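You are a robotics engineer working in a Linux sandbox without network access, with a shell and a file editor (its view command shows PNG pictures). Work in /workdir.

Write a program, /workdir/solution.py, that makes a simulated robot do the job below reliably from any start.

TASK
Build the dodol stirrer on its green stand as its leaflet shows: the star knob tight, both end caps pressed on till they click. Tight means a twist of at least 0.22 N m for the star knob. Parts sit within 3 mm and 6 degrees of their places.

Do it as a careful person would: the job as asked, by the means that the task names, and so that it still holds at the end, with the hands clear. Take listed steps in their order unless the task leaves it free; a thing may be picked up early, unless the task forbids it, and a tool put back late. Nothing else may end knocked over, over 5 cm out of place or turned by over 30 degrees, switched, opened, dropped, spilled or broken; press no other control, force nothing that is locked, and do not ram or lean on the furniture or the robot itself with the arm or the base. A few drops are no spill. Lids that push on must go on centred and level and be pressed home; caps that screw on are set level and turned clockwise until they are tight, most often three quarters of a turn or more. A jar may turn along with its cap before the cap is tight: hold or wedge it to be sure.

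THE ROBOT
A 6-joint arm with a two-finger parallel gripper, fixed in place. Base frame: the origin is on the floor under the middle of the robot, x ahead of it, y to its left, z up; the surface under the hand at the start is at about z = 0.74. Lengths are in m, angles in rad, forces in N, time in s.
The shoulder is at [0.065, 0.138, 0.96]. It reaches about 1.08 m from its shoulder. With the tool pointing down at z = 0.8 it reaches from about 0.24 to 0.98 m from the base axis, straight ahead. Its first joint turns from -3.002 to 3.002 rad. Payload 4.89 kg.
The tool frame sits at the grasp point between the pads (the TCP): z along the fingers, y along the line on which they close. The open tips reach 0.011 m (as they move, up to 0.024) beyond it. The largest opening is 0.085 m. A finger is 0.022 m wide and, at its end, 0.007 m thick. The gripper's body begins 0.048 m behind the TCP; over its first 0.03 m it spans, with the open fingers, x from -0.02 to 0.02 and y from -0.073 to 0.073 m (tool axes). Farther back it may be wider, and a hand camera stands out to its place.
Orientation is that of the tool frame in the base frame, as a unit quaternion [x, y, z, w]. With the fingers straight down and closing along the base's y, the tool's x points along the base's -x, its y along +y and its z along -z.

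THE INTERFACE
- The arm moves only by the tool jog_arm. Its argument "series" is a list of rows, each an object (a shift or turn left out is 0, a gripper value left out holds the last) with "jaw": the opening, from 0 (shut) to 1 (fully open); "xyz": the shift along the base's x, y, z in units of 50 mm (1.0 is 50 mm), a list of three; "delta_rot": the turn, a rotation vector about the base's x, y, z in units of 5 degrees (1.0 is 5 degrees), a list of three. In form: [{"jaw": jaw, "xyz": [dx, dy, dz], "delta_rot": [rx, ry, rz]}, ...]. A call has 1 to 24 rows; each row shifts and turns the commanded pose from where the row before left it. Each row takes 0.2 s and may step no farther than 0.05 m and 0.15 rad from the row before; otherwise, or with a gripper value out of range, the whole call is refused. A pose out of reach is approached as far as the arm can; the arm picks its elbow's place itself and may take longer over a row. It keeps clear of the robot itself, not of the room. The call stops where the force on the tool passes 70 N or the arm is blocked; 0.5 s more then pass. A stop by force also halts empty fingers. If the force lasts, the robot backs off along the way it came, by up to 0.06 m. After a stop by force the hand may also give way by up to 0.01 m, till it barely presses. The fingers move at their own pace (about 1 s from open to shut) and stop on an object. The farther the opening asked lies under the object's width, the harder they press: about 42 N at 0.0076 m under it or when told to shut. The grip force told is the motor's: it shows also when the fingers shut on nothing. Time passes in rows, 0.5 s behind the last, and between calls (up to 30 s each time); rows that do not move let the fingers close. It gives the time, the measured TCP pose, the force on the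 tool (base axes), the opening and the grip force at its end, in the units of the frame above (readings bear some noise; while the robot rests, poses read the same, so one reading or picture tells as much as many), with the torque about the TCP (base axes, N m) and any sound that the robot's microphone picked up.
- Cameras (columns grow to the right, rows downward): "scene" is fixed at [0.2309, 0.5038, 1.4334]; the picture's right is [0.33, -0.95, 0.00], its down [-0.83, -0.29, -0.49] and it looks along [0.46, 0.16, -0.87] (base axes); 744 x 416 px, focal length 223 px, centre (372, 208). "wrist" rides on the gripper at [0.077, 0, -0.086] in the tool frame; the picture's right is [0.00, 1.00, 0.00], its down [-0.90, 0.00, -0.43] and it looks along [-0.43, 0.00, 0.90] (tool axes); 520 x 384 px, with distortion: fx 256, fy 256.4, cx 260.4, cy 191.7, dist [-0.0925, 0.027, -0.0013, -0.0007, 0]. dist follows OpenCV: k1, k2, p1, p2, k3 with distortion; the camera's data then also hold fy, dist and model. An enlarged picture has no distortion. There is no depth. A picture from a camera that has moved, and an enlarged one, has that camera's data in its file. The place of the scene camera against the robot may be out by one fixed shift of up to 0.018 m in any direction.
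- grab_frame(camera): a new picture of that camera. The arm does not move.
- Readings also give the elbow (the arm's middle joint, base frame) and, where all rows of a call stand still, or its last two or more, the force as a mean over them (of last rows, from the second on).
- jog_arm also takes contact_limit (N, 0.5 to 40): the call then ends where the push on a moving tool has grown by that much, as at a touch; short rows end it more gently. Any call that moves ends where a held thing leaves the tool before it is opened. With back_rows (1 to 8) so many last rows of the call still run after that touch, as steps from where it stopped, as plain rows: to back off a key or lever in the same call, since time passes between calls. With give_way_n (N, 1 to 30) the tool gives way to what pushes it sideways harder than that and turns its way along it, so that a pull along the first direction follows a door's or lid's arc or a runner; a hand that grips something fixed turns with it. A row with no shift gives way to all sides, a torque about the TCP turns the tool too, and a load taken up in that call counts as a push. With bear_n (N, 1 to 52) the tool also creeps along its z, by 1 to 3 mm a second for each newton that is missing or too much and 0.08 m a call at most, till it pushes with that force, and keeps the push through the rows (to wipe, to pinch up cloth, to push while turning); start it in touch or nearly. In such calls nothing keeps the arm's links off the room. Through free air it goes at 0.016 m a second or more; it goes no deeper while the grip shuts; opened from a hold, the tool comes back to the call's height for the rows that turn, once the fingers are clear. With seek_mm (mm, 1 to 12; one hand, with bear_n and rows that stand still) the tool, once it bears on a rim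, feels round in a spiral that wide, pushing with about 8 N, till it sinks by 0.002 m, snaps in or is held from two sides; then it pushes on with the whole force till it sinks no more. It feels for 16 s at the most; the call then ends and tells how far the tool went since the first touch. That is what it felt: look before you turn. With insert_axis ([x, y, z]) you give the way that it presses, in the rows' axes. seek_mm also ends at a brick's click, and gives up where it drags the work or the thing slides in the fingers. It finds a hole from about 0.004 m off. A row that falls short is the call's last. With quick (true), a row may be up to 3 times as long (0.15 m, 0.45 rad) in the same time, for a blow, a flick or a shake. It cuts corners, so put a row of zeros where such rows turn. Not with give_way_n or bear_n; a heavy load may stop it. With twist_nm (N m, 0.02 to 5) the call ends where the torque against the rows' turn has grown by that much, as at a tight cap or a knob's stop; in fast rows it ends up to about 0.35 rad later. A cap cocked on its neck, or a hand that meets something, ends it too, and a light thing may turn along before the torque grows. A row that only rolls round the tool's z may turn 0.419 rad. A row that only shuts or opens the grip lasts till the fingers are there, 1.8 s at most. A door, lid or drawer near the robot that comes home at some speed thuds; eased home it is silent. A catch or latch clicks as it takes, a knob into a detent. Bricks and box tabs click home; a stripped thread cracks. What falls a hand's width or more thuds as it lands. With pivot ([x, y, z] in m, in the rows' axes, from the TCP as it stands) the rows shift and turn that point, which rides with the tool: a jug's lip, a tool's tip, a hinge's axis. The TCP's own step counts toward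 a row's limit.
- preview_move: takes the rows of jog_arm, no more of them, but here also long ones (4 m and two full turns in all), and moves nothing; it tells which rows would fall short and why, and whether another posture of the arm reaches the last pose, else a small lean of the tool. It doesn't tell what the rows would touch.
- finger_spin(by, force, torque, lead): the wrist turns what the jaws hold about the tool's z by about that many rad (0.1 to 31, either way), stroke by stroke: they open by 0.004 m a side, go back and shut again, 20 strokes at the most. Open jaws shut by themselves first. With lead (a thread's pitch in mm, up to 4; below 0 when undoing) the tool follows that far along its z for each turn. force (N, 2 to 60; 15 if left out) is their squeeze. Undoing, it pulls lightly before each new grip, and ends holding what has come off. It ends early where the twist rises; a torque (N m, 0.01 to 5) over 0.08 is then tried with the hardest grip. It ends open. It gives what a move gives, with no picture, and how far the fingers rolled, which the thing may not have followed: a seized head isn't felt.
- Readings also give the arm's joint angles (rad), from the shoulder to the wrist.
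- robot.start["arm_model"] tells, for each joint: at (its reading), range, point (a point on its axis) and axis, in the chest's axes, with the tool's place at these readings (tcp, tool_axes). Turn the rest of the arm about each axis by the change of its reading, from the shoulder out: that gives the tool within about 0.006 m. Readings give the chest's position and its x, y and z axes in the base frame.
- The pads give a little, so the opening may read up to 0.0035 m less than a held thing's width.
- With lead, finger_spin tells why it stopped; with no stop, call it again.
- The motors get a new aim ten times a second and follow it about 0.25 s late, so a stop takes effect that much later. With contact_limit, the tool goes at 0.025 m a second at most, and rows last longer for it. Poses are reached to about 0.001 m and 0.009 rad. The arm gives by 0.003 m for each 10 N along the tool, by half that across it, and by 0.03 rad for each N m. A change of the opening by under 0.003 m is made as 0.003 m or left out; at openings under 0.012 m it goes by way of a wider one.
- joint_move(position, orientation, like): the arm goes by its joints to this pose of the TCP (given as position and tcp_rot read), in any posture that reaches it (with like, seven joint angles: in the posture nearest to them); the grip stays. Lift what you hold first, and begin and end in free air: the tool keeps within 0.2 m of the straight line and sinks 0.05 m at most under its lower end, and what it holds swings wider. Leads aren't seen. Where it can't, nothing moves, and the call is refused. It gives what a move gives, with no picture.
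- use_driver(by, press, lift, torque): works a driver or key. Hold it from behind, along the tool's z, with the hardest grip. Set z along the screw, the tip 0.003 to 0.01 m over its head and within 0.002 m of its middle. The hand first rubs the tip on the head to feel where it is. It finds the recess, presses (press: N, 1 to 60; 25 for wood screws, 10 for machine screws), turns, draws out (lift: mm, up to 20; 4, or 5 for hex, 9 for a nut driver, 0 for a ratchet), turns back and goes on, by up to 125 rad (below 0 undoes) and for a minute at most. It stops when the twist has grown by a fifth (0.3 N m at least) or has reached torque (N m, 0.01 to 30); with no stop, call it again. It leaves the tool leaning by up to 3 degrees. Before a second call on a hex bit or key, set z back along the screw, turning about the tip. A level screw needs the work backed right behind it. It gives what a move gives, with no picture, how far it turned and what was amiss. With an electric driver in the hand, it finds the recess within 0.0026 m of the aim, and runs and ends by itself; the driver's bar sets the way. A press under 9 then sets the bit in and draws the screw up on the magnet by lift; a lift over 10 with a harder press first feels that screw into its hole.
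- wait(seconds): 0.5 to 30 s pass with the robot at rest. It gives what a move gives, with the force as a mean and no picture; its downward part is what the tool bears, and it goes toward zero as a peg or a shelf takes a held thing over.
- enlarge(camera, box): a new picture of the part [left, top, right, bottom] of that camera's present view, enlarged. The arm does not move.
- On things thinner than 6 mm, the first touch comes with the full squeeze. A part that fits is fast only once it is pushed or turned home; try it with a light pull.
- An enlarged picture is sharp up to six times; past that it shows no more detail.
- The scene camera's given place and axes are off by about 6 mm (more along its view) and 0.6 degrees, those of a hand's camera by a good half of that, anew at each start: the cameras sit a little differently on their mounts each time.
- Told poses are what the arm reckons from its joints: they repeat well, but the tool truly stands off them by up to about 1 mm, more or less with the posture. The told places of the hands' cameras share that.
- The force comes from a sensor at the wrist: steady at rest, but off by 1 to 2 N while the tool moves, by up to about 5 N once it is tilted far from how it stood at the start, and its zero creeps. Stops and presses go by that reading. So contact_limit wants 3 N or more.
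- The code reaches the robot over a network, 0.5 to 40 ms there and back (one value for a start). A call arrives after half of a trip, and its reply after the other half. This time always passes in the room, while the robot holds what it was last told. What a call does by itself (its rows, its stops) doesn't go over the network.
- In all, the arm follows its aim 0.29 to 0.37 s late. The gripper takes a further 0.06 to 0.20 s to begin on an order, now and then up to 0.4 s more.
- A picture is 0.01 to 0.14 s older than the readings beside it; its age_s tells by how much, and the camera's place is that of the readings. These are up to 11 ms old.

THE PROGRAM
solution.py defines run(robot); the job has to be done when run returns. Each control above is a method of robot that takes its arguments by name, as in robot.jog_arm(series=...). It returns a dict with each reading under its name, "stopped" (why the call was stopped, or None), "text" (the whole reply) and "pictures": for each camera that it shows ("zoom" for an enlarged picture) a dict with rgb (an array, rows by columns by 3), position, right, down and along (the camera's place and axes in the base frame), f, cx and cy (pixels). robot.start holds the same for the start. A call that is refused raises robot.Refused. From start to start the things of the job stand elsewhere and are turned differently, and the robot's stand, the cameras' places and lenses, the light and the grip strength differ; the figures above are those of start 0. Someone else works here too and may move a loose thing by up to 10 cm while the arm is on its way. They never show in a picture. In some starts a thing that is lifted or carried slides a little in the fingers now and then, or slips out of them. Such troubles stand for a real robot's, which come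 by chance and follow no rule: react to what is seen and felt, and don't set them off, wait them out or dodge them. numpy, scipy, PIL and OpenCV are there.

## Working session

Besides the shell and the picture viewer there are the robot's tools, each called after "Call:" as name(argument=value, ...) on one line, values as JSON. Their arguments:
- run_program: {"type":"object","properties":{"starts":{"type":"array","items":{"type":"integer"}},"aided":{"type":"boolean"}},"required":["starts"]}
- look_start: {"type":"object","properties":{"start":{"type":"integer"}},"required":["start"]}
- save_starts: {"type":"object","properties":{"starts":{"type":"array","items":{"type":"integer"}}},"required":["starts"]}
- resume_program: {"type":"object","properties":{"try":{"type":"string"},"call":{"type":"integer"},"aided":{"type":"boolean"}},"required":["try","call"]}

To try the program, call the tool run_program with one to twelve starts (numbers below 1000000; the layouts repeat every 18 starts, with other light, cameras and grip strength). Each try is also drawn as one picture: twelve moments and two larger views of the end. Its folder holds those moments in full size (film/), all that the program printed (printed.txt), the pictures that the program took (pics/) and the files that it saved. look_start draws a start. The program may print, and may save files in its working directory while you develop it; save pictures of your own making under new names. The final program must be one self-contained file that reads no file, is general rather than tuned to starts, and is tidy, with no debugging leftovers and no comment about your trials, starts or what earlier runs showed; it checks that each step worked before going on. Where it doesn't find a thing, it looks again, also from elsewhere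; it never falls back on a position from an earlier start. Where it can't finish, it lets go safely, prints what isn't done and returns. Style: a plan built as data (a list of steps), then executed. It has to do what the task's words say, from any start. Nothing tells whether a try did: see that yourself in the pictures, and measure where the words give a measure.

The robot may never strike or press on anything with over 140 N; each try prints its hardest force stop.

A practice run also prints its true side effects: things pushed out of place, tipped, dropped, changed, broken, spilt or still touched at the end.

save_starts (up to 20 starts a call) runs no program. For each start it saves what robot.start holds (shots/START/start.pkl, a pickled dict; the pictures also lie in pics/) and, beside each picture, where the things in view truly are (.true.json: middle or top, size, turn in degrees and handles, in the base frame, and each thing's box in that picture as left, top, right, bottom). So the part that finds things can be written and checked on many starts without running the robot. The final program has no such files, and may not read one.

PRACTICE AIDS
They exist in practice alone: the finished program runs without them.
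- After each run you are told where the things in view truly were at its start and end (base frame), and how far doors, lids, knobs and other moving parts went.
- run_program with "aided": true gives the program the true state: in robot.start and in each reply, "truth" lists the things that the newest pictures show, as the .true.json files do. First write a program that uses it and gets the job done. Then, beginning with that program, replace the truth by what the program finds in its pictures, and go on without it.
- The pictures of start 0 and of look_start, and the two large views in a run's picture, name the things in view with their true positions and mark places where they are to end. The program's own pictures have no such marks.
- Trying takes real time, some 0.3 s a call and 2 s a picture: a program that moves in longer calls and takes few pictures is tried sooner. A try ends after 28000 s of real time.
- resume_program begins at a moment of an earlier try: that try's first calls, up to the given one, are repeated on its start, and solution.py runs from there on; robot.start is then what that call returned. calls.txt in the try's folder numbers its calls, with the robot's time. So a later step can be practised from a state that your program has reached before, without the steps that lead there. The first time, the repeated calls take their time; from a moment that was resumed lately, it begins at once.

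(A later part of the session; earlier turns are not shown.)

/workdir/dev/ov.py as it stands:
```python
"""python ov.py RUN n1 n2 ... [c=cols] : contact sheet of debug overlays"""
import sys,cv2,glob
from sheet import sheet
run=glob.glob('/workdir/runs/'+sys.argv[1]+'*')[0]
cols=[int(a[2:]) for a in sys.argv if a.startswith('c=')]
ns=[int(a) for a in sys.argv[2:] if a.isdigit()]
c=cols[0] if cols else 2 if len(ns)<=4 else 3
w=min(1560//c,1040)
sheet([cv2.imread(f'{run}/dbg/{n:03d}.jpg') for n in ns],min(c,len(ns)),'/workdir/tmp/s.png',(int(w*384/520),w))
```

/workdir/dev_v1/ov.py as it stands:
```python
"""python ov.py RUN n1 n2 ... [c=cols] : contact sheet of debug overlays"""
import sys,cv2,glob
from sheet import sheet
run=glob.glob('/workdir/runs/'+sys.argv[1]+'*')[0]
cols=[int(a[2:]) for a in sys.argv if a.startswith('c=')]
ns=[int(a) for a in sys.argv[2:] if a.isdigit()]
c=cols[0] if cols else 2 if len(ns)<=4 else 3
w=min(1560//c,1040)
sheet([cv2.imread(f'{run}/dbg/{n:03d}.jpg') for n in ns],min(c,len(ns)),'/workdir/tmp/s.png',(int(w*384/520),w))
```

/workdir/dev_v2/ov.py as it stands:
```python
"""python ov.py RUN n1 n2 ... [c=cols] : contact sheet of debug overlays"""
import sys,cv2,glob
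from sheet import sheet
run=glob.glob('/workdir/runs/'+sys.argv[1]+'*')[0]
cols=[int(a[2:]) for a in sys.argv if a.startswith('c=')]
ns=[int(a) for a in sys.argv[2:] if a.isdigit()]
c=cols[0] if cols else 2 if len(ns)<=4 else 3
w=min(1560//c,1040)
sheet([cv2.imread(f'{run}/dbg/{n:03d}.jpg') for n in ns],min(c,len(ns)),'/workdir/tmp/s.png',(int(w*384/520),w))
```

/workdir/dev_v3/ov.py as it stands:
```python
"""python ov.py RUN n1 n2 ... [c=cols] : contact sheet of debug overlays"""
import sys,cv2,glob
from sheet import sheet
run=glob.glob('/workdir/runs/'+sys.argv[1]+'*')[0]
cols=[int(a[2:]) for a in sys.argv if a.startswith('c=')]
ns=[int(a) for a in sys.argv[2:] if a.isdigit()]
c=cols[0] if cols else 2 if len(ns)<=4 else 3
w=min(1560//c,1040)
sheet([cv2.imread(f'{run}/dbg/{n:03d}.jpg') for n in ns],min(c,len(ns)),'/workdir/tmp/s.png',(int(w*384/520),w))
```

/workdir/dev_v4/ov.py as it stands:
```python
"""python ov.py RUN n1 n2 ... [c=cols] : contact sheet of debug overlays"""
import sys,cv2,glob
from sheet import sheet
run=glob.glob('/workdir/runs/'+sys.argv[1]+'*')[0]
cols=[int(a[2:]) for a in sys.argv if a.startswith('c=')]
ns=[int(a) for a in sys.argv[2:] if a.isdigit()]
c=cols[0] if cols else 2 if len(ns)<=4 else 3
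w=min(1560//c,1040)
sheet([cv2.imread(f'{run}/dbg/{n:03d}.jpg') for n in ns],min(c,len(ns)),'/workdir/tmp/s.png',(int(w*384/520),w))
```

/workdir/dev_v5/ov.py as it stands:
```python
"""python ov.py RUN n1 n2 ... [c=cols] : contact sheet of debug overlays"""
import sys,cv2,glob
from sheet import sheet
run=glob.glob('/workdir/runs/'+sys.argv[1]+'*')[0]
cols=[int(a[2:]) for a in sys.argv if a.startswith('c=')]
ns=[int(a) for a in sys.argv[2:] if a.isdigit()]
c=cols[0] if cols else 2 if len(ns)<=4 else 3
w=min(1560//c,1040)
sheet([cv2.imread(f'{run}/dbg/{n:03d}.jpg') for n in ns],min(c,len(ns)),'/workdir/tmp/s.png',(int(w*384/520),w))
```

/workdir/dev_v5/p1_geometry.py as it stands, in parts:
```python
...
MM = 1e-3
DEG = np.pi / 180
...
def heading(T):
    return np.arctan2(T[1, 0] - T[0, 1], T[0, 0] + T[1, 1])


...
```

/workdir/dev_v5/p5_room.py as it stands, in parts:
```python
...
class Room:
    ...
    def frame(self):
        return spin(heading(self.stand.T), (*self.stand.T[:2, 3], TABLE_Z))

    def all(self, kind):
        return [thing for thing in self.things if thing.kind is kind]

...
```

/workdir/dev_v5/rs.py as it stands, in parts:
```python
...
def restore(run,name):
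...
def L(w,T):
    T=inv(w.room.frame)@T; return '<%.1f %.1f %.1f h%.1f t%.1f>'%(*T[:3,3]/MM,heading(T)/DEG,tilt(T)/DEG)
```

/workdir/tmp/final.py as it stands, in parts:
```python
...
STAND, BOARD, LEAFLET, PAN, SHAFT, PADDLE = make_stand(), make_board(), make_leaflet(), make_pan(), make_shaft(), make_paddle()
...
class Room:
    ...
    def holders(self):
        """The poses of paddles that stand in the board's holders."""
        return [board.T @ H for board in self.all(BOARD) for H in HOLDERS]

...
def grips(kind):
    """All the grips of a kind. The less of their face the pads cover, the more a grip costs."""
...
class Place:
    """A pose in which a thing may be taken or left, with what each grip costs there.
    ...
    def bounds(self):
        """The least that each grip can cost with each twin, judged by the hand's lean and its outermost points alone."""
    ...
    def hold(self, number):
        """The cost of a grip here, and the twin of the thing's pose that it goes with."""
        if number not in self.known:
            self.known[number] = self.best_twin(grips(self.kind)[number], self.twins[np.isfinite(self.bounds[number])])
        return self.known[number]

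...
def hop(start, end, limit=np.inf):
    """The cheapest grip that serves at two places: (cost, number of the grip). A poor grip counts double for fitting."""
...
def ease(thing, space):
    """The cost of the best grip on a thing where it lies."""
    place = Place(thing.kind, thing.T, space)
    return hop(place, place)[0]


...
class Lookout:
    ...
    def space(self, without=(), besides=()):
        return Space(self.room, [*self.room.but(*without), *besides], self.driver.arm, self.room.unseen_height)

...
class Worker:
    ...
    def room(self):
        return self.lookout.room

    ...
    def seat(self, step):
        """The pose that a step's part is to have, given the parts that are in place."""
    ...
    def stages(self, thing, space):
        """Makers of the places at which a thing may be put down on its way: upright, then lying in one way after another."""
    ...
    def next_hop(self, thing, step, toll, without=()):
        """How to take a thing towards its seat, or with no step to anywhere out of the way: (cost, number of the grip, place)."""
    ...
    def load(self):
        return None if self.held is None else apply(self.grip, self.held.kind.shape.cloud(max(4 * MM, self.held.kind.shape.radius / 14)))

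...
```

```bash
cd /workdir/dev; cat > t40.py <<'E'
from rs import *
w=restore('017_start123','trouble1')
step=w.plan[2]
print('frame',w.room.frame[:3,3],heading(w.room.frame)/DEG,'base',w.driver.arm.base)
for t in w.room.things: print(t.kind.name,L(w,t.T),t.fitted,t.loose)
for th in w.room.all(PADDLE):
    sp=w.lookout.space([th])
    t0=time.time()
    print(L(w,th.T),'ease',ease(th,sp), w.next_hop(th,step,2)[:2],time.time()-t0)
th=w.room.all(PADDLE)[0]
sp=w.lookout.space([th])
for s in w.plan[2:5]:
    goal=Place(PADDLE,w.seat(s),sp,0,0,2,49*MM)
    print(L(w,goal.T),hop(goal,goal), np.isfinite(goal.bounds).any(1).sum())
E
python t40.py; cat p5_room.py; sed -n 95,223p p1_geometry.py
```

```text
frame [0.52710517 0.64585445 0.74      ] -44.98929033203224 base [0.06   0.     0.9599]
stand <0.0 0.0 -0.0 h0.0 t0.0> False False
leaflet <-15.8 139.1 0.0 h-0.0 t0.0> False False
parts board <352.9 92.0 -0.0 h2.1 t0.0> False False
pan <0.4 0.2 10.0 h-1.8 t0.0> True False
gear arm <38.2 -320.5 0.0 h155.4 t0.0> False True
large gear <410.0 -240.3 0.0 h61.0 t0.0> False True
small gear <139.5 -176.1 0.0 h125.8 t0.0> False True
brass bush <399.3 -136.4 0.0 h46.2 t0.0> False True
yellow end cap <131.2 124.4 -0.0 h55.2 t0.0> False True
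blue end cap <42.2 -209.3 0.0 h40.2 t0.0> False True
star knob <218.8 -138.5 0.0 h56.7 t0.0> False True
paddle <266.5 139.1 10.0 h0.6 t0.0> False True
paddle <299.9 269.6 11.0 h-148.6 t84.7> False True
paddle <243.0 -285.8 2.4 h28.7 t83.6> False True
crank <264.4 -29.7 8.0 h-21.7 t0.0> False True
paddle shaft <0.7 0.4 15.0 h0.2 t0.0> True False
<266.5 139.1 10.0 h0.6 t0.0> ease 1.842784151441371 (inf, None) 2.4546914100646973
<299.9 269.6 11.0 h-148.6 t84.7> ease inf (inf, None) 1.6481947898864746
<243.0 -285.8 2.4 h28.7 t83.6> ease 0.8979972229094022 (np.float64(10.391812609681292), np.int64(2758)) 1.632869005203247
<48.7 0.6 17.0 h0.2 t0.0> (np.float64(0.6520484615881117), np.int64(49)) 145
<-23.5 41.9 17.0 h120.2 t0.0> (np.float64(0.7770451058222786), np.int64(49)) 155
<-23.2 -41.2 17.0 h-119.8 t0.0> (np.float64(0.5711060731101998), np.int64(49)) 153
from p4_search import *  # DEV


# ---------------------------------------------------------------- what stands on the table

UNSEEN_HEIGHT = 0.17
GRAIN = 0.05 * MM


class Thing:
    def __init__(self, kind, T, views=()):
        self.kind, self.T, self.views = kind, T, list(views)
        self.fitted = self.level = self.sure = False
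        self.score, self.mishaps = 0.0, 0
        self._relief = None, None

    @property
    def loose(self):
        return not self.fitted and self.kind not in (STAND, BOARD, LEAFLET)

    @property
    def middle(self):
        return apply(self.T, self.kind.shape.middle)

    @property
    def faces(self):
        return apply(self.T, self.kind.shape.faces)

    def relief(self, grid):
        """The thing's top as a patch of the room's height map: (first cell, heights)."""
        placed = grid @ self.T
        if not np.array_equal(placed, self._relief[0]):
            self._relief = placed, top_heights(apply(placed, self.kind.shape.faces) / MM)
        return self._relief[1]


def top_heights(faces):
    first = np.floor(faces[..., :2].min((0, 1))).astype(int) - 1
    faces = faces - np.r_[first, 0]
    heights = np.zeros(np.ceil(faces[..., :2].max((0, 1))).astype(int)[::-1] + 2, np.float32)
    normals = unit(np.cross(faces[:, 1] - faces[:, 0], faces[:, 2] - faces[:, 0]))
    for face, normal in zip(faces[normals[:, 2] > 0.01], normals[normals[:, 2] > 0.01]):
        low, high = np.floor(face.min(0)).astype(int), np.ceil(face.max(0)).astype(int) + 1
        patch = heights[low[1]:high[1], low[0]:high[0]]
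        mask = cv2.fillConvexPoly(np.zeros(patch.shape, np.uint8), (16 * (face[:, :2] - low[:2])).astype(np.int32), 1, shift=4)
        x, y = np.arange(low[0], high[0]) - face[0, 0], np.arange(low[1], high[1])[:, None] - face[0, 1]
        plane = face[0, 2] - (normal[0] * x + normal[1] * y) / normal[2]
        np.maximum(patch, mask * np.clip(plane, face[:, 2].min(), face[:, 2].max()), out=patch)
    return first, (heights * (MM / GRAIN)).astype(np.int16)


class Room:
    """The table and its things. The table's frame is the stand's: x towards the side wall, y towards the back wall.

    Until they are seen, the walls are taken to be close and the whole table to be covered with tall things.
    """

    def __init__(self, stand, things):
        self.stand, self.things = stand, things
        self.side, self.back, self.front = 0.51, 0.33, -0.38
        self.unseen_height = UNSEEN_HEIGHT
        self.mishaps = []   # tool poses at which a grip has failed

    @property
    def frame(self):
        return spin(heading(self.stand.T), (*self.stand.T[:2, 3], TABLE_Z))

    def all(self, kind):
        return [thing for thing in self.things if thing.kind is kind]

    def one(self, kind):
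        return self.all(kind)[0]

    def but(self, *things):
        return [thing for thing in self.things if thing not in things]

    def holders(self):
        """The poses of paddles that stand in the board's holders."""
        return [board.T @ H for board in self.all(BOARD) for H in HOLDERS]

    def faces_round(self, thing):
        return self.faces_near(thing.middle, thing.kind.shape.radius, [thing])

    def faces_near(self, point, radius, without=()):
        """The faces of the things that could hide something near a point."""
        near = [thing.faces for thing in self.things
                if thing not in without and np.linalg.norm(thing.middle - point) < radius + thing.kind.shape.radius + 0.1]
        return np.concatenate(near + [np.zeros((0, 3, 3))])


class Space:
    """Tells how much room some things leave around the hand and the arm: a height map, widened by several margins (mm)."""
    MARGINS = (1, 2, 4, 7, 12)
    CORNER, CELLS = (-0.75, -0.6), (1100, 1450)
    BALL = sphere(140)[sphere(140)[:, 2] < 0.1]

    def __init__(self, room, things, arm=None, unseen_height=0.0):
        self.room, self.arm = room, arm
        self.grid = inv(room.frame @ shift(*self.CORNER))
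        self.heights = np.zeros(self.CELLS, np.int16)
        self.heights[int((-0.4 - self.CORNER[1]) / MM):] = unseen_height / GRAIN
        if unseen_height and not room.all(LEAFLET):
            self.heights[int((0.15 - self.CORNER[1]) / MM):] = 0.28 / GRAIN
        for thing in things:
            (x, y), patch = thing.relief(self.grid)
            cells = self.heights[max(y, 0):max(y + patch.shape[0], 0), max(x, 0):max(x + patch.shape[1], 0)]
            np.maximum(cells, patch[max(-y, 0):, max(-x, 0):][:cells.shape[0], :cells.shape[1]], out=cells)

    def widened(self):
        maps = [self.heights]
        for more, form in zip(np.diff((0, *self.MARGINS)), (cv2.MORPH_CROSS, cv2.MORPH_RECT) + (cv2.MORPH_ELLIPSE,) * 3):
            maps.append(cv2.dilate(maps[-1], cv2.getStructuringElement(form, (2 * int(more) + 1,) * 2)))
        return [heights.ravel() for heights in maps[1:]]

    def cells(self, points):
        at = apply(self.grid / MM, points)
        x, y = (np.clip(at[..., k] + 0.5, 0, self.CELLS[1 - k] - 1).astype(int) for k in (0, 1))
        return y * self.CELLS[1] + x, at

    def ground(self, points):
        return self.heights.ravel()[self.cells(points)[0]] * GRAIN + TABLE_Z

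    def gap(self, points, above=0.0):
        """The margin in mm that the points keep sideways from everything that reaches up to `above` mm under them."""
        cells, at = self.cells(points)
        wall = min((self.room.side - self.CORNER[0]) / MM - at[:, 0].max(), (self.room.back - self.CORNER[1]) / MM - at[:, 1].max())
        levels = (at[:, 2] - above) * (MM / GRAIN)
        for margin, heights in zip(self.MARGINS[::-1], self.widened[::-1]):
            touching = levels <= heights[cells]
            if not touching.any():
                return min(margin, wall - 2)
            cells, levels = cells[touching], levels[touching]
        return min(0, wall - 2)

    def hand_gap(self, T, opening, above=0.8):
        hand = Hand.at(opening)
        tips = self.gap(apply(T, hand.tip_points), above)
        return tips if tips <= 0 else min(tips, self.gap(apply(T, hand.back_points), above + 3))

    def arm_gap(self, q):
        centres, radii = self.arm.balls(q)
        return self.gap((centres[:, None] + radii[:, None, None] * self.BALL).reshape(-1, 3), 8)


def bearing(angle):
    return np.array([np.cos(angle), np.sin(angle), 0.0])


def sphere(count):
    """Directions spread evenly."""
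    k = np.arange(count) + 0.5
    z = 1 - 2 * k / count
    return np.c_[np.sqrt(1 - z * z) * np.cos(2.39996 * k), np.sqrt(1 - z * z) * np.sin(2.39996 * k), z]


# ---------------------------------------------------------------- solids (sizes in mm)

def circle(r, n=24):
    a = 2 * np.pi * np.arange(n) / n
    return r * np.c_[np.cos(a), np.sin(a)]


def rectangle(x, y):
    return np.array([[1, -1], [1, 1], [-1, 1], [-1, -1]]) * [x / 2, y / 2]


class Solid:
    """A skin through rings (outline, z), given from the underside round the outside to the top."""

    def __init__(self, rings, at=None, seen=True, crease=28 * DEG):
        grid = MM * np.array([np.c_[ring, np.full(len(ring), z)] for ring, z in rings])
        if at is not None:
            grid = apply(pose(at[:3, :3], at[:3, 3] * MM), grid)
        a, b = grid[:-1], np.roll(grid[:-1], -1, 1)
        d, c = grid[1:], np.roll(grid[1:], -1, 1)
        normal = unit(1e6 * np.cross(c - a, d - b))
        faces = np.concatenate([np.stack([a, b, c], 2), np.stack([a, c, d], 2)]).reshape(-1, 3, 3)
        area = np.linalg.norm(np.cross(faces[:, 1] - faces[:, 0], faces[:, 2] - faces[:, 0]), axis=1)
        self.faces = faces[area > 1e-12]
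        edges = [np.stack([a, d, np.roll(normal, 1, 1), normal], 2).reshape(-1, 4, 3),
                 np.stack([a[1:], b[1:], normal[:-1], normal[1:]], 2).reshape(-1, 4, 3)]
        if np.allclose(grid[0], grid[-1]):
            edges.append(np.stack([a[0], b[0], normal[-1], normal[0]], 1))
        edges = np.concatenate(edges)
        bend = np.einsum('ij,ij->i', edges[:, 2], edges[:, 3])
        keep = (bend < 0.99995) & (np.linalg.norm(edges[:, 1] - edges[:, 0], axis=1) > 1e-6) & seen
        self.edges, self.creased = edges[keep], bend[keep] < np.cos(crease)


def loft(rings, **options):
    """A closed solid through the rings."""
    first, last = rings[0], rings[-1]
    return Solid([(0 * first[0], first[1]), *rings, (0 * last[0], last[1])], **options)


def prism(outline, z0, z1, **options):
    return loft([(outline, z0), (outline, z1)], **options)


def lathe(profile, n=24, **options):
    return Solid([(circle(r, n), z) for r, z in profile], **options)


def tube(inner, outer, z0, z1, **options):
    return Solid([(inner, z0), (outer, z0), (outer, z1), (inner, z1), (inner, z0)], **options)


def block(x, y, z0, z1, radius=0.0, **options):
    """A box, with its edges rounded by the radius."""
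    if not radius:
        return prism(rectangle(x, y), z0, z1, **options)
    corners = np.repeat(rectangle(x - 2 * radius, y - 2 * radius), 3, axis=0)
    angles = np.repeat(np.arange(4) - 1, 3) * np.pi / 2 + np.tile(np.arange(3), 4) * np.pi / 4
    out = radius * np.c_[np.cos(angles), np.sin(angles)]
    cut = 0.293 * radius
    return loft([(corners + 0.02 * out, z0), (corners + 0.707 * out, z0 + cut), (corners + out, z0 + radius),
                 (corners + out, z1 - radius), (corners + 0.707 * out, z1 - cut), (corners + 0.02 * out, z1)],
                crease=40 * DEG, **options)


def rod(start, end, r, **options):
    way = np.subtract(end, start)
    at = pose(rot(swing(EZ, unit(way))), start)
    return lathe([(0, 0), (r, 0), (r, np.linalg.norm(way)), (0, np.linalg.norm(way))], 12, at=at,
                 crease=np.pi, **options)


def mouth(outline, z, at=None):
    """The rim of a hole in a face that looks up: an edge to be seen, with no body."""
    rim = Solid([(1.01 * outline, z), (outline, z), (outline, z - 0.01)], at=at)
    rim.faces = rim.faces[:0]
    flat = np.linalg.norm(rim.edges[:, 1] - rim.edges[:, 0], axis=1) > 2e-5
    rim.edges, rim.creased = rim.edges[flat], rim.creased[flat]
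    rim.edges[:, 3] = rim.edges[:, 2]
    return rim


class Shape:
    """Solids joined to one body: faces that hide things, edges to be seen and points to keep clear of."""

    def __init__(self, *solids, centred=False):
        self.faces = np.concatenate([s.faces for s in solids])
        self.edges = np.concatenate([s.edges for s in solids])
        self.creased = np.concatenate([s.creased for s in solids])
        self.corners = np.unique(self.faces.reshape(-1, 3).round(6), axis=0)
        low, high = self.corners.min(0), self.corners.max(0)
        self.middle = (low + high) / 2 * (EZ if centred else 1)
        self.radius = np.linalg.norm(self.corners - self.middle, axis=1).max()
        self._clouds = {}

    def scatter(self, count):
        """Points spread over the surface by area."""
        a, b, c = self.faces.transpose(1, 0, 2)
        area = np.cumsum(np.linalg.norm(np.cross(b - a, c - a), axis=1))
        k = np.searchsorted(area, (np.arange(count) + 0.5) / count * area[-1])
        shares = np.random.default_rng(0).dirichlet([1.5] * 3, count)
        return np.einsum('ij,ijk->ik', shares, self.faces[k])

    def cloud(self, spacing=2.5 * MM):
        """Points that cover the surface."""
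        if spacing not in self._clouds:
            points = []
            for a, b, c in self.faces:
                n = int(max(np.linalg.norm(b - a), np.linalg.norm(c - a), np.linalg.norm(c - b)) / (0.7 * spacing)) + 1
                i, j = np.triu_indices(n + 1)
                points.append(a + np.outer(i / n, b - a) + np.outer(1 - j / n, c - a))
            points = np.concatenate(points)
            points = points[np.argsort(-np.linalg.norm(points - self.middle, axis=1))]
            _, first = np.unique(np.floor(points / spacing).astype(int), axis=0, return_index=True)
            self._clouds[spacing] = points[first]
        return self._clouds[spacing]
```

```bash
cd /workdir/dev; cat > t41.py <<'E'
from rs import *
w=restore('017_start123','trouble1')
step=w.plan[2]
print([L(w,T) for T in w.room.holders()])
for th in w.room.all(PADDLE):
    sp=w.lookout.space([th])
    print('PADDLE',L(w,th.T), th.T[:3,3], np.linalg.norm(th.T[:2,3]-w.driver.arm.base[:2]))
    start=Place(PADDLE,th.T,sp); goal=Place(PADDLE,w.seat(step),sp,0,0,2,49*MM); goal.step=step
    ok=[(round(start.hold(n)[0],1),round(g.width/MM),round(g.slant/DEG)) for n,g in enumerate(grips(PADDLE)) if np.isfinite(start.bounds[n]).any() and g.fits and start.hold(n)[0]<np.inf]
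    print(' grips here',len(ok),sorted(set((b,c) for a,b,c in ok)))
    for k,st in enumerate(w.stages(th,sp)):
        pl=st()
        print(' stage',k,len(pl),'from start',[round(hop(start,p)[0],1) for p in pl],'to goal',[round(hop(p,goal)[0],1) for p in pl])
E
python t41.py; cat t14.py
```

```text
['<262.9 228.9 10.0 h2.1 t0.0>', '<264.5 183.9 10.0 h2.1 t0.0>', '<266.2 138.9 10.0 h2.1 t0.0>']
PADDLE <266.5 139.1 10.0 h0.6 t0.0> [0.8138999  0.55578759 0.74999998] 0.9366242098107115
 grips here 94 [(50, 8), (50, 15), (50, 23), (50, 30), (50, 38), (50, 45), (50, 52), (50, 60)]
 stage 0 6 from start [np.float64(3.4), np.float64(3.8), np.float64(2.3), np.float64(2.7), np.float64(1.8), np.float64(2.3)] to goal [inf, inf, inf, inf, inf, inf]
 stage 1 16 from start [np.float64(3.4), np.float64(3.4), np.float64(3.4), np.float64(3.5), np.float64(3.6), np.float64(3.4), np.float64(3.4), np.float64(3.4), np.float64(4.7), np.float64(3.7), np.float64(3.6), np.float64(3.8), np.float64(3.7), np.float64(3.6), np.float64(3.6), np.float64(4.2)] to goal [inf, inf, inf, inf, inf, inf, inf, inf, inf, inf, inf, inf, inf, inf, inf, inf]
 stage 2 16 from start [inf, inf, inf, inf, inf, inf, inf, inf, inf, inf, inf, inf, inf, inf, inf, inf] to goal [inf, inf, inf, inf, inf, inf, inf, np.float64(3.7), inf, inf, inf, inf, inf, inf, inf, inf]
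PADDLE <299.9 269.6 11.0 h-148.6 t84.7> [0.92977024 0.62453148 0.75104187] 1.070766005940204
 grips here 0 []
 stage 0 4 from start [inf, inf, inf, inf] to goal [inf, inf, inf, inf]
 stage 1 16 from start [inf, inf, inf, inf, inf, inf, inf, inf, inf, inf, inf, inf, inf, inf, inf, inf] to goal [inf, inf, inf, inf, inf, inf, inf, inf, inf, inf, inf, inf, inf, inf, inf, inf]
 stage 2 16 from start [inf, inf, inf, inf, inf, inf, inf, inf, inf, inf, inf, inf, inf, inf, inf, inf] to goal [inf, inf, inf, inf, inf, inf, inf, np.float64(3.7), inf, inf, inf, inf, inf, inf, inf, inf]
PADDLE <243.0 -285.8 2.4 h28.7 t83.6> [0.49685151 0.27193806 0.74242298] 0.5145770587807785
 grips here 461 [(16, 90), (42, 52), (42, 60), (42, 68), (42, 75), (42, 82), (42, 90), (42, 98), (42, 105), (42, 135), (42, 142), (50, 38), (50, 45), (50, 52), (50, 60), (50, 68), (50, 75), (50, 82), (50, 90), (50, 98), (50, 105), (50, 112), (50, 120), (50, 128), (50, 135), (50, 142), (50, 150)]
 stage 0 4 from start [np.float64(4.1), np.float64(3.2), inf, np.float64(3.2)] to goal [inf, inf, inf, inf]
 stage 1 16 from start [np.float64(0.9), np.float64(0.9), np.float64(1.0), np.float64(1.0), np.float64(1.0), np.float64(1.0), np.float64(0.9), np.float64(0.9), np.float64(1.1), np.float64(1.2), np.float64(1.2), np.float64(1.2), np.float64(1.2), np.float64(1.1), np.float64(1.1), np.float64(1.1)] to goal [inf, inf, inf, inf, inf, inf, inf, inf, inf, inf, inf, inf, inf, inf, inf, inf]
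 stage 2 16 from start [np.float64(4.7), np.float64(4.8), np.float64(4.9), np.float64(4.8), np.float64(4.8), np.float64(4.8), np.float64(4.7), np.float64(4.7), np.float64(5.0), np.float64(5.0), np.float64(5.0), np.float64(5.2), np.float64(4.9), np.float64(4.9), np.float64(4.9), np.float64(5.0)] to goal [inf, inf, inf, inf, inf, inf, inf, np.float64(3.7), inf, inf, np.float64(3.4), inf, inf, inf, inf, inf]
"""offline check of the planner on the surveyed rooms"""
from t11 import *
import p8_survey, p9_work
from p9_work import *
for m in (p8_survey,p9_work): m.note=lambda *a,**k:None; m.motion=lambda *a:0
class R: pass
V=len(sys.argv)==2; T0=time.time()
def worker(n):
    st,cams,views,truth,room=room_of(n); r=R(); r.start=st; w=Worker(r,leaflet_plan()); w.lookout.room=room; room.back=0.351
    for th in room.things:
        if th.kind not in (STAND,LEAFLET): th.views=views; w.lookout.settle(th)
    return w
def dry(w):
    out=[]
    def pick(thing,choose):
        c,g,pl=choose()
        if g is None: raise Blocked(thing)
        g=grips(thing.kind)[g]; out.append('%s%s %.1f(%d,%d)'%('' if pl.step else '~',thing.kind.name[:2]+thing.kind.name[-1],c,g.width*1000,g.slant/DEG)); V and print(out[-1],round(time.time()-T0),flush=True); w.held=thing; return pl
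    def put(pl):
        w.held.T=pl.T
        if pl.step: pl.step.thing=w.held; w.held.fitted=True
        w.held=None
    w.pick,w.put=pick,put; w.tighten=w.click=lambda s:None; w.locate=lambda *a,**k:None; w.lookout.glance=lambda *a:None
    for step in w.plan:
        try: w.do(step)
        except Trouble as e:
            out.append('!!%s'%e); th=[t for t in w.room.all(step.kind) if t.loose][-1]; out.append(str((inv(w.room.frame)@th.T)[:3,3].round(3))+' t%d %s'%(tilt(th.T)/DEG,th.level)); th.T=w.seat(step); th.fitted=True; step.thing=th
    return ' | '.join(out)
if __name__=='__main__':
    for n in map(int,sys.argv[1:]):
        t0=time.time(); print(n%18,dry(worker(n)),round(time.time()-t0),'s',flush=True)
```

View /workdir/runs/017_start123/film.png

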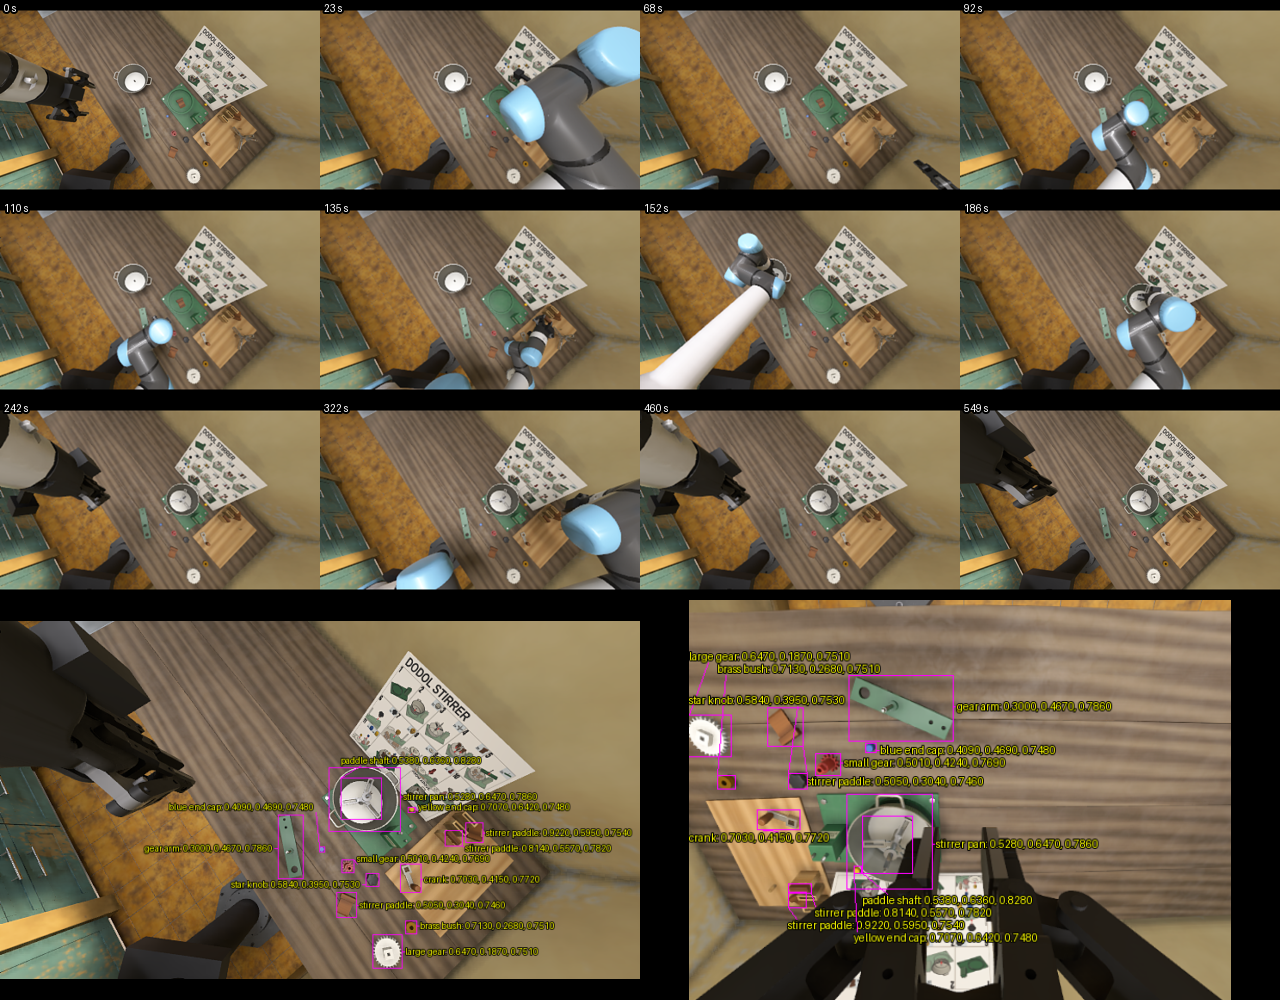

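```bash
cd /workdir/dev; python t14.py 33 2>&1 | tail -30; cat t11.py | head -40; grep -n "class Arm" -A95 p2_parts.py p1_geometry.py p3_fit.py p5b_find.py | cut -d- -f3- | head -130
```

```text
Traceback (most recent call last):
  File "/workdir/dev/t14.py", line 31, in <module>
    t0=time.time(); print(n%18,dry(worker(n)),round(time.time()-t0),'s',flush=True)
                                   ~~~~~~^^^
  File "/workdir/dev/t14.py", line 9, in worker
    st,cams,views,truth,room=room_of(n); r=R(); r.start=st; w=Worker(r,leaflet_plan()); w.lookout.room=room; room.back=0.351
                             ~~~~~~~^^^
  File "/workdir/dev/t11.py", line 4, in room_of
    st,cams,views,truth=load(n); D=pickle.load(open(f'/workdir/tmp/room{n}.pkl','rb'))
                                               ~~~~^^^^^^^^^^^^^^^^^^^^^^^^^^^^^^^^^^
FileNotFoundError: [Errno 2] No such file or directory: '/workdir/tmp/room33.pkl'
from data import *
KINDS={k.name:k for k in (STAND,BOARD,LEAFLET,*NAMES.values())}
def room_of(n):
    st,cams,views,truth=load(n); D=pickle.load(open(f'/workdir/tmp/room{n}.pkl','rb'))
    for k in cams: cams[k].mount=D['mounts'][k]; cams[k].table=D['table'][k]
    things=[Thing(KINDS[a],T) for a,T in D['things']]; room=Room(things[0],things); room.things=things; room.side=D['side']; room.back=0.354; room.unseen_height=0
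    return st,cams,views,truth,room
if __name__=='__main__':
    ims=[]
    for n in (22,25):
        st,cams,views,truth,room=room_of(n)
        L=room.one(LEAFLET); print((inv(room.frame)@L.T)[:3,3],heading(inv(room.frame)@L.T)/DEG,[v.tag+v.cam for v in views])
        ims+=[draw(v,[(LEAFLET.shape,L.T)]) for v in (views[4],views[5],views[7])]
    sheet(ims,3,'/workdir/tmp/s.png',(450,640))
p2_parts.py:213:class Arm:
    """Kinematics of the arm in its elbow-up posture; the lengths come from the robot's own model."""

    def __init__(self, start):
        model = start['arm_model']
        points, axes = np.array(model['point']), np.array(model['axis'])
        self.limits = np.delete(np.array(model['range']), 2, 0)
        self.base = points[0] + start['chest position']
        self.padding = 0.0
        flat = lambda v: np.linalg.norm(v - (v @ axes[1]) * axes[1])
        self.upper, self.fore = flat(points[3] - points[1]), flat(points[4] - points[3])
        self.side = (points[5] - points[0]) @ axes[1]
        self.wrist = -(points[6] - points[5]) @ axes[5]
        self.tool = (np.array(model['tcp']) - points[5]) @ axes[6]

    def joints(self, T, margin=0.06):
        """Joint angles for a tool pose, or None if it is out of easy reach."""
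        axis = T[:3, 2]
        centre = T[:3, 3] - self.tool * axis - self.base
        radius = np.hypot(centre[0], centre[1])
        if radius < 0.22:
            return None
        q1 = np.arctan2(centre[1], centre[0]) - np.arcsin(self.side / radius)
        out, side = bearing(q1), bearing(q1 + np.pi / 2)
        if abs(axis @ side) > 0.94:
            return None
        link = unit(np.cross(axis, side))
        end = centre - self.wrist * link
        x, z = end @ out, end[2]
        cosine = (x * x + z * z - self.upper ** 2 - self.fore ** 2) / (2 * self.upper * self.fore)
        if not -0.85 < cosine < np.cos(0.1 + 2 * margin):
            return None
        q3 = np.arccos(cosine)
        q2 = np.arctan2(x, z) - np.arctan2(self.fore * np.sin(q3), self.upper + self.fore * cosine)
        q4 = q2 + q3 - np.arctan2(-link[2], link @ out)
        q = np.array([q1, q2, q3, q4, np.arccos(axis @ side), np.arctan2(np.cross(T[:3, 0], link) @ axis, -link @ T[:3, 0])])
        within = (q > self.limits[:, 0] + margin).all() and (q < self.limits[:, 1] - margin).all()
        return q if within and q4 > -0.5 and self.off_forearm(T, q) else None

    def off_forearm(self, T, q):
        """Whether the gripper's body and its camera keep off the forearm."""
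        _, elbow, end, *_ = self.chain(q)
        points, way = apply(T, np.array([-0.07 * EZ, -0.12 * EZ, (0.081, 0, -0.099)])) - elbow, end - elbow
        feet = np.clip(points @ way / self.fore ** 2, 0, 1.03)[:, None] * way
        return (np.linalg.norm(points - feet, axis=1) > [0.11, 0.11, 0.068]).all()

    def chain(self, q):
        out, side = bearing(q[0]), bearing(q[0] + np.pi / 2)
        lean = lambda a: np.sin(a) * out + np.cos(a) * EZ
        elbow = self.base + self.upper * lean(q[1])
        end = elbow + self.fore * lean(q[1] + q[2])
        link = lean(q[1] + q[2] - q[3] + np.pi / 2)
        axis = np.cos(q[4]) * side - np.sin(q[4]) * np.cross(link, side)
        return side, elbow, end, link, axis

    def tool_pose(self, q):
        side, _, end, link, axis = self.chain(q)
        x = -np.cos(q[5]) * link - np.sin(q[5]) * np.cross(axis, link)
        return pose(np.array([x, np.cross(axis, x), axis]).T, end + self.side * side + self.wrist * link + self.tool * axis)

    def balls(self, q):
        """Centres and radii of balls that wrap the links."""
        side, elbow, end, link, axis = self.chain(q)
        corner = end + self.side * side
        centre = corner + self.wrist * link
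        runs = [(self.base + 0.138 * side, elbow + 0.138 * side, 0.058, 6), (elbow + 0.14 * side, elbow + 0.01 * side, 0.064, 3),
                (elbow + 0.007 * side, end + 0.007 * side + 0.012 * unit(end - elbow), 0.056, 11), (end - 0.012 * side, corner, 0.054, 5),
                (corner - 0.012 * link, centre + 0.01 * link, 0.052, 4), (centre - 0.02 * axis, centre + 0.09 * axis, 0.047, 4)]
        return (np.concatenate([np.linspace(a, b, n) for a, b, _, n in runs]),
                np.concatenate([np.full(n, r + self.padding) for _, _, r, n in runs]))

    def faces(self, q, opening):
        """Faces that stand for the arm and the hand where they hide things from a camera."""
        ball = lathe([(0, -1), (0.85, -0.7), (1.15, 0), (0.85, 0.7), (0, 1)], 6).faces / MM
        hand = [apply(self.tool_pose(q) @ T, block(*2 * half[:2] / MM, -half[2] / MM, half[2] / MM).faces) for T, half in Hand.at(opening).boxes]
        return np.concatenate(hand + [centre + radius * ball for centre, radius in zip(*self.balls(q))])
```

```bash
cd /workdir/dev; python ov.py 017_start123 16 31 50; ls ../shots; python - <<'E'
import json,glob
for f in glob.glob('/workdir/shots/33/pics/*scene*.true.json'):
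    for t in json.load(open(f)):
        print(t['name'],t.get('centre'),t.get('yaw'),t.get('tilt'))
E
```

```text
0
1
10
11
12
13
14
15
16
17
2
3
4
5
6
7
8
9
```

View /workdir/tmp/s.png

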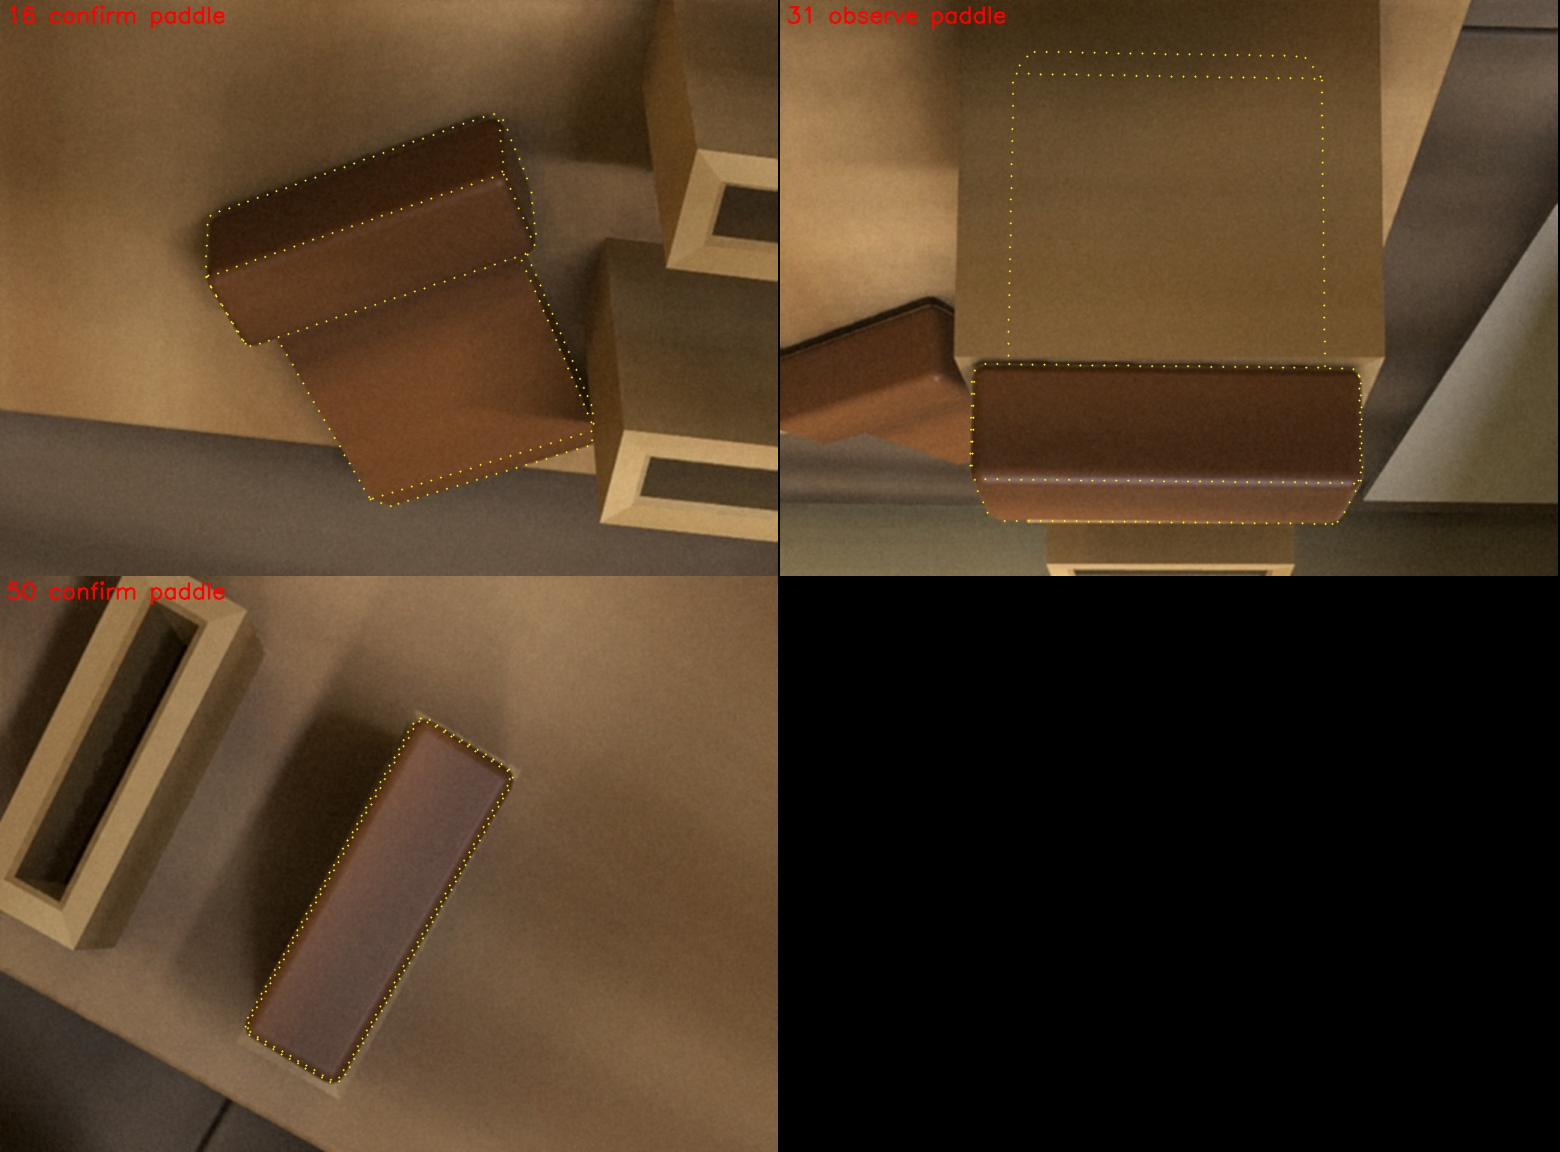

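```bash
cd /workdir/dev; ls ../tmp/room*.pkl; ls -d ../runs/*start33 ../runs/*start15 ../runs/*start51 2>/dev/null; python - <<'E'
import json,glob
for f in glob.glob('/workdir/shots/15/pics/*scene*.true.json'):
    d=json.load(open(f))
    for t in (d if isinstance(d,list) else d['things']):
        print(t['name'],t.get('centre'),t.get('yaw'),t.get('tilt'))
E
```

```text
../tmp/room18.pkl
../tmp/room19.pkl
../tmp/room20.pkl
../tmp/room21.pkl
../tmp/room22.pkl
../tmp/room23.pkl
../tmp/room24.pkl
../tmp/room25.pkl
../tmp/room26.pkl
../tmp/room28.pkl
../tmp/room30.pkl
../tmp/room32.pkl
../tmp/room34.pkl
../tmp/room35.pkl
../tmp/room36.pkl
../tmp/room37.pkl
../tmp/room38.pkl
../runs/010_start33
stirrer pan [0.18, 0.755, 0.776] -93.0 0
paddle shaft [0.91, 0.441, 0.821] -106.0 0
stirrer paddle [0.505, 0.304, 0.746] 164.0 83
stirrer paddle [0.533, 0.631, 0.756] -147.0 83
stirrer paddle [0.922, 0.595, 0.754] -14.0 83
gear arm [0.3, 0.467, 0.786] 110.0 0
brass bush [0.713, 0.268, 0.751] -130.0 0
large gear [0.647, 0.187, 0.751] -164.0 0
small gear [0.501, 0.424, 0.769] -99.0 0
crank [0.703, 0.416, 0.772] -66.0 0
star knob [0.584, 0.395, 0.753] 101.0 0
yellow end cap [0.707, 0.642, 0.748] 114.0 0
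blue end cap [0.448, 0.53, 0.748] -84.0 0
```

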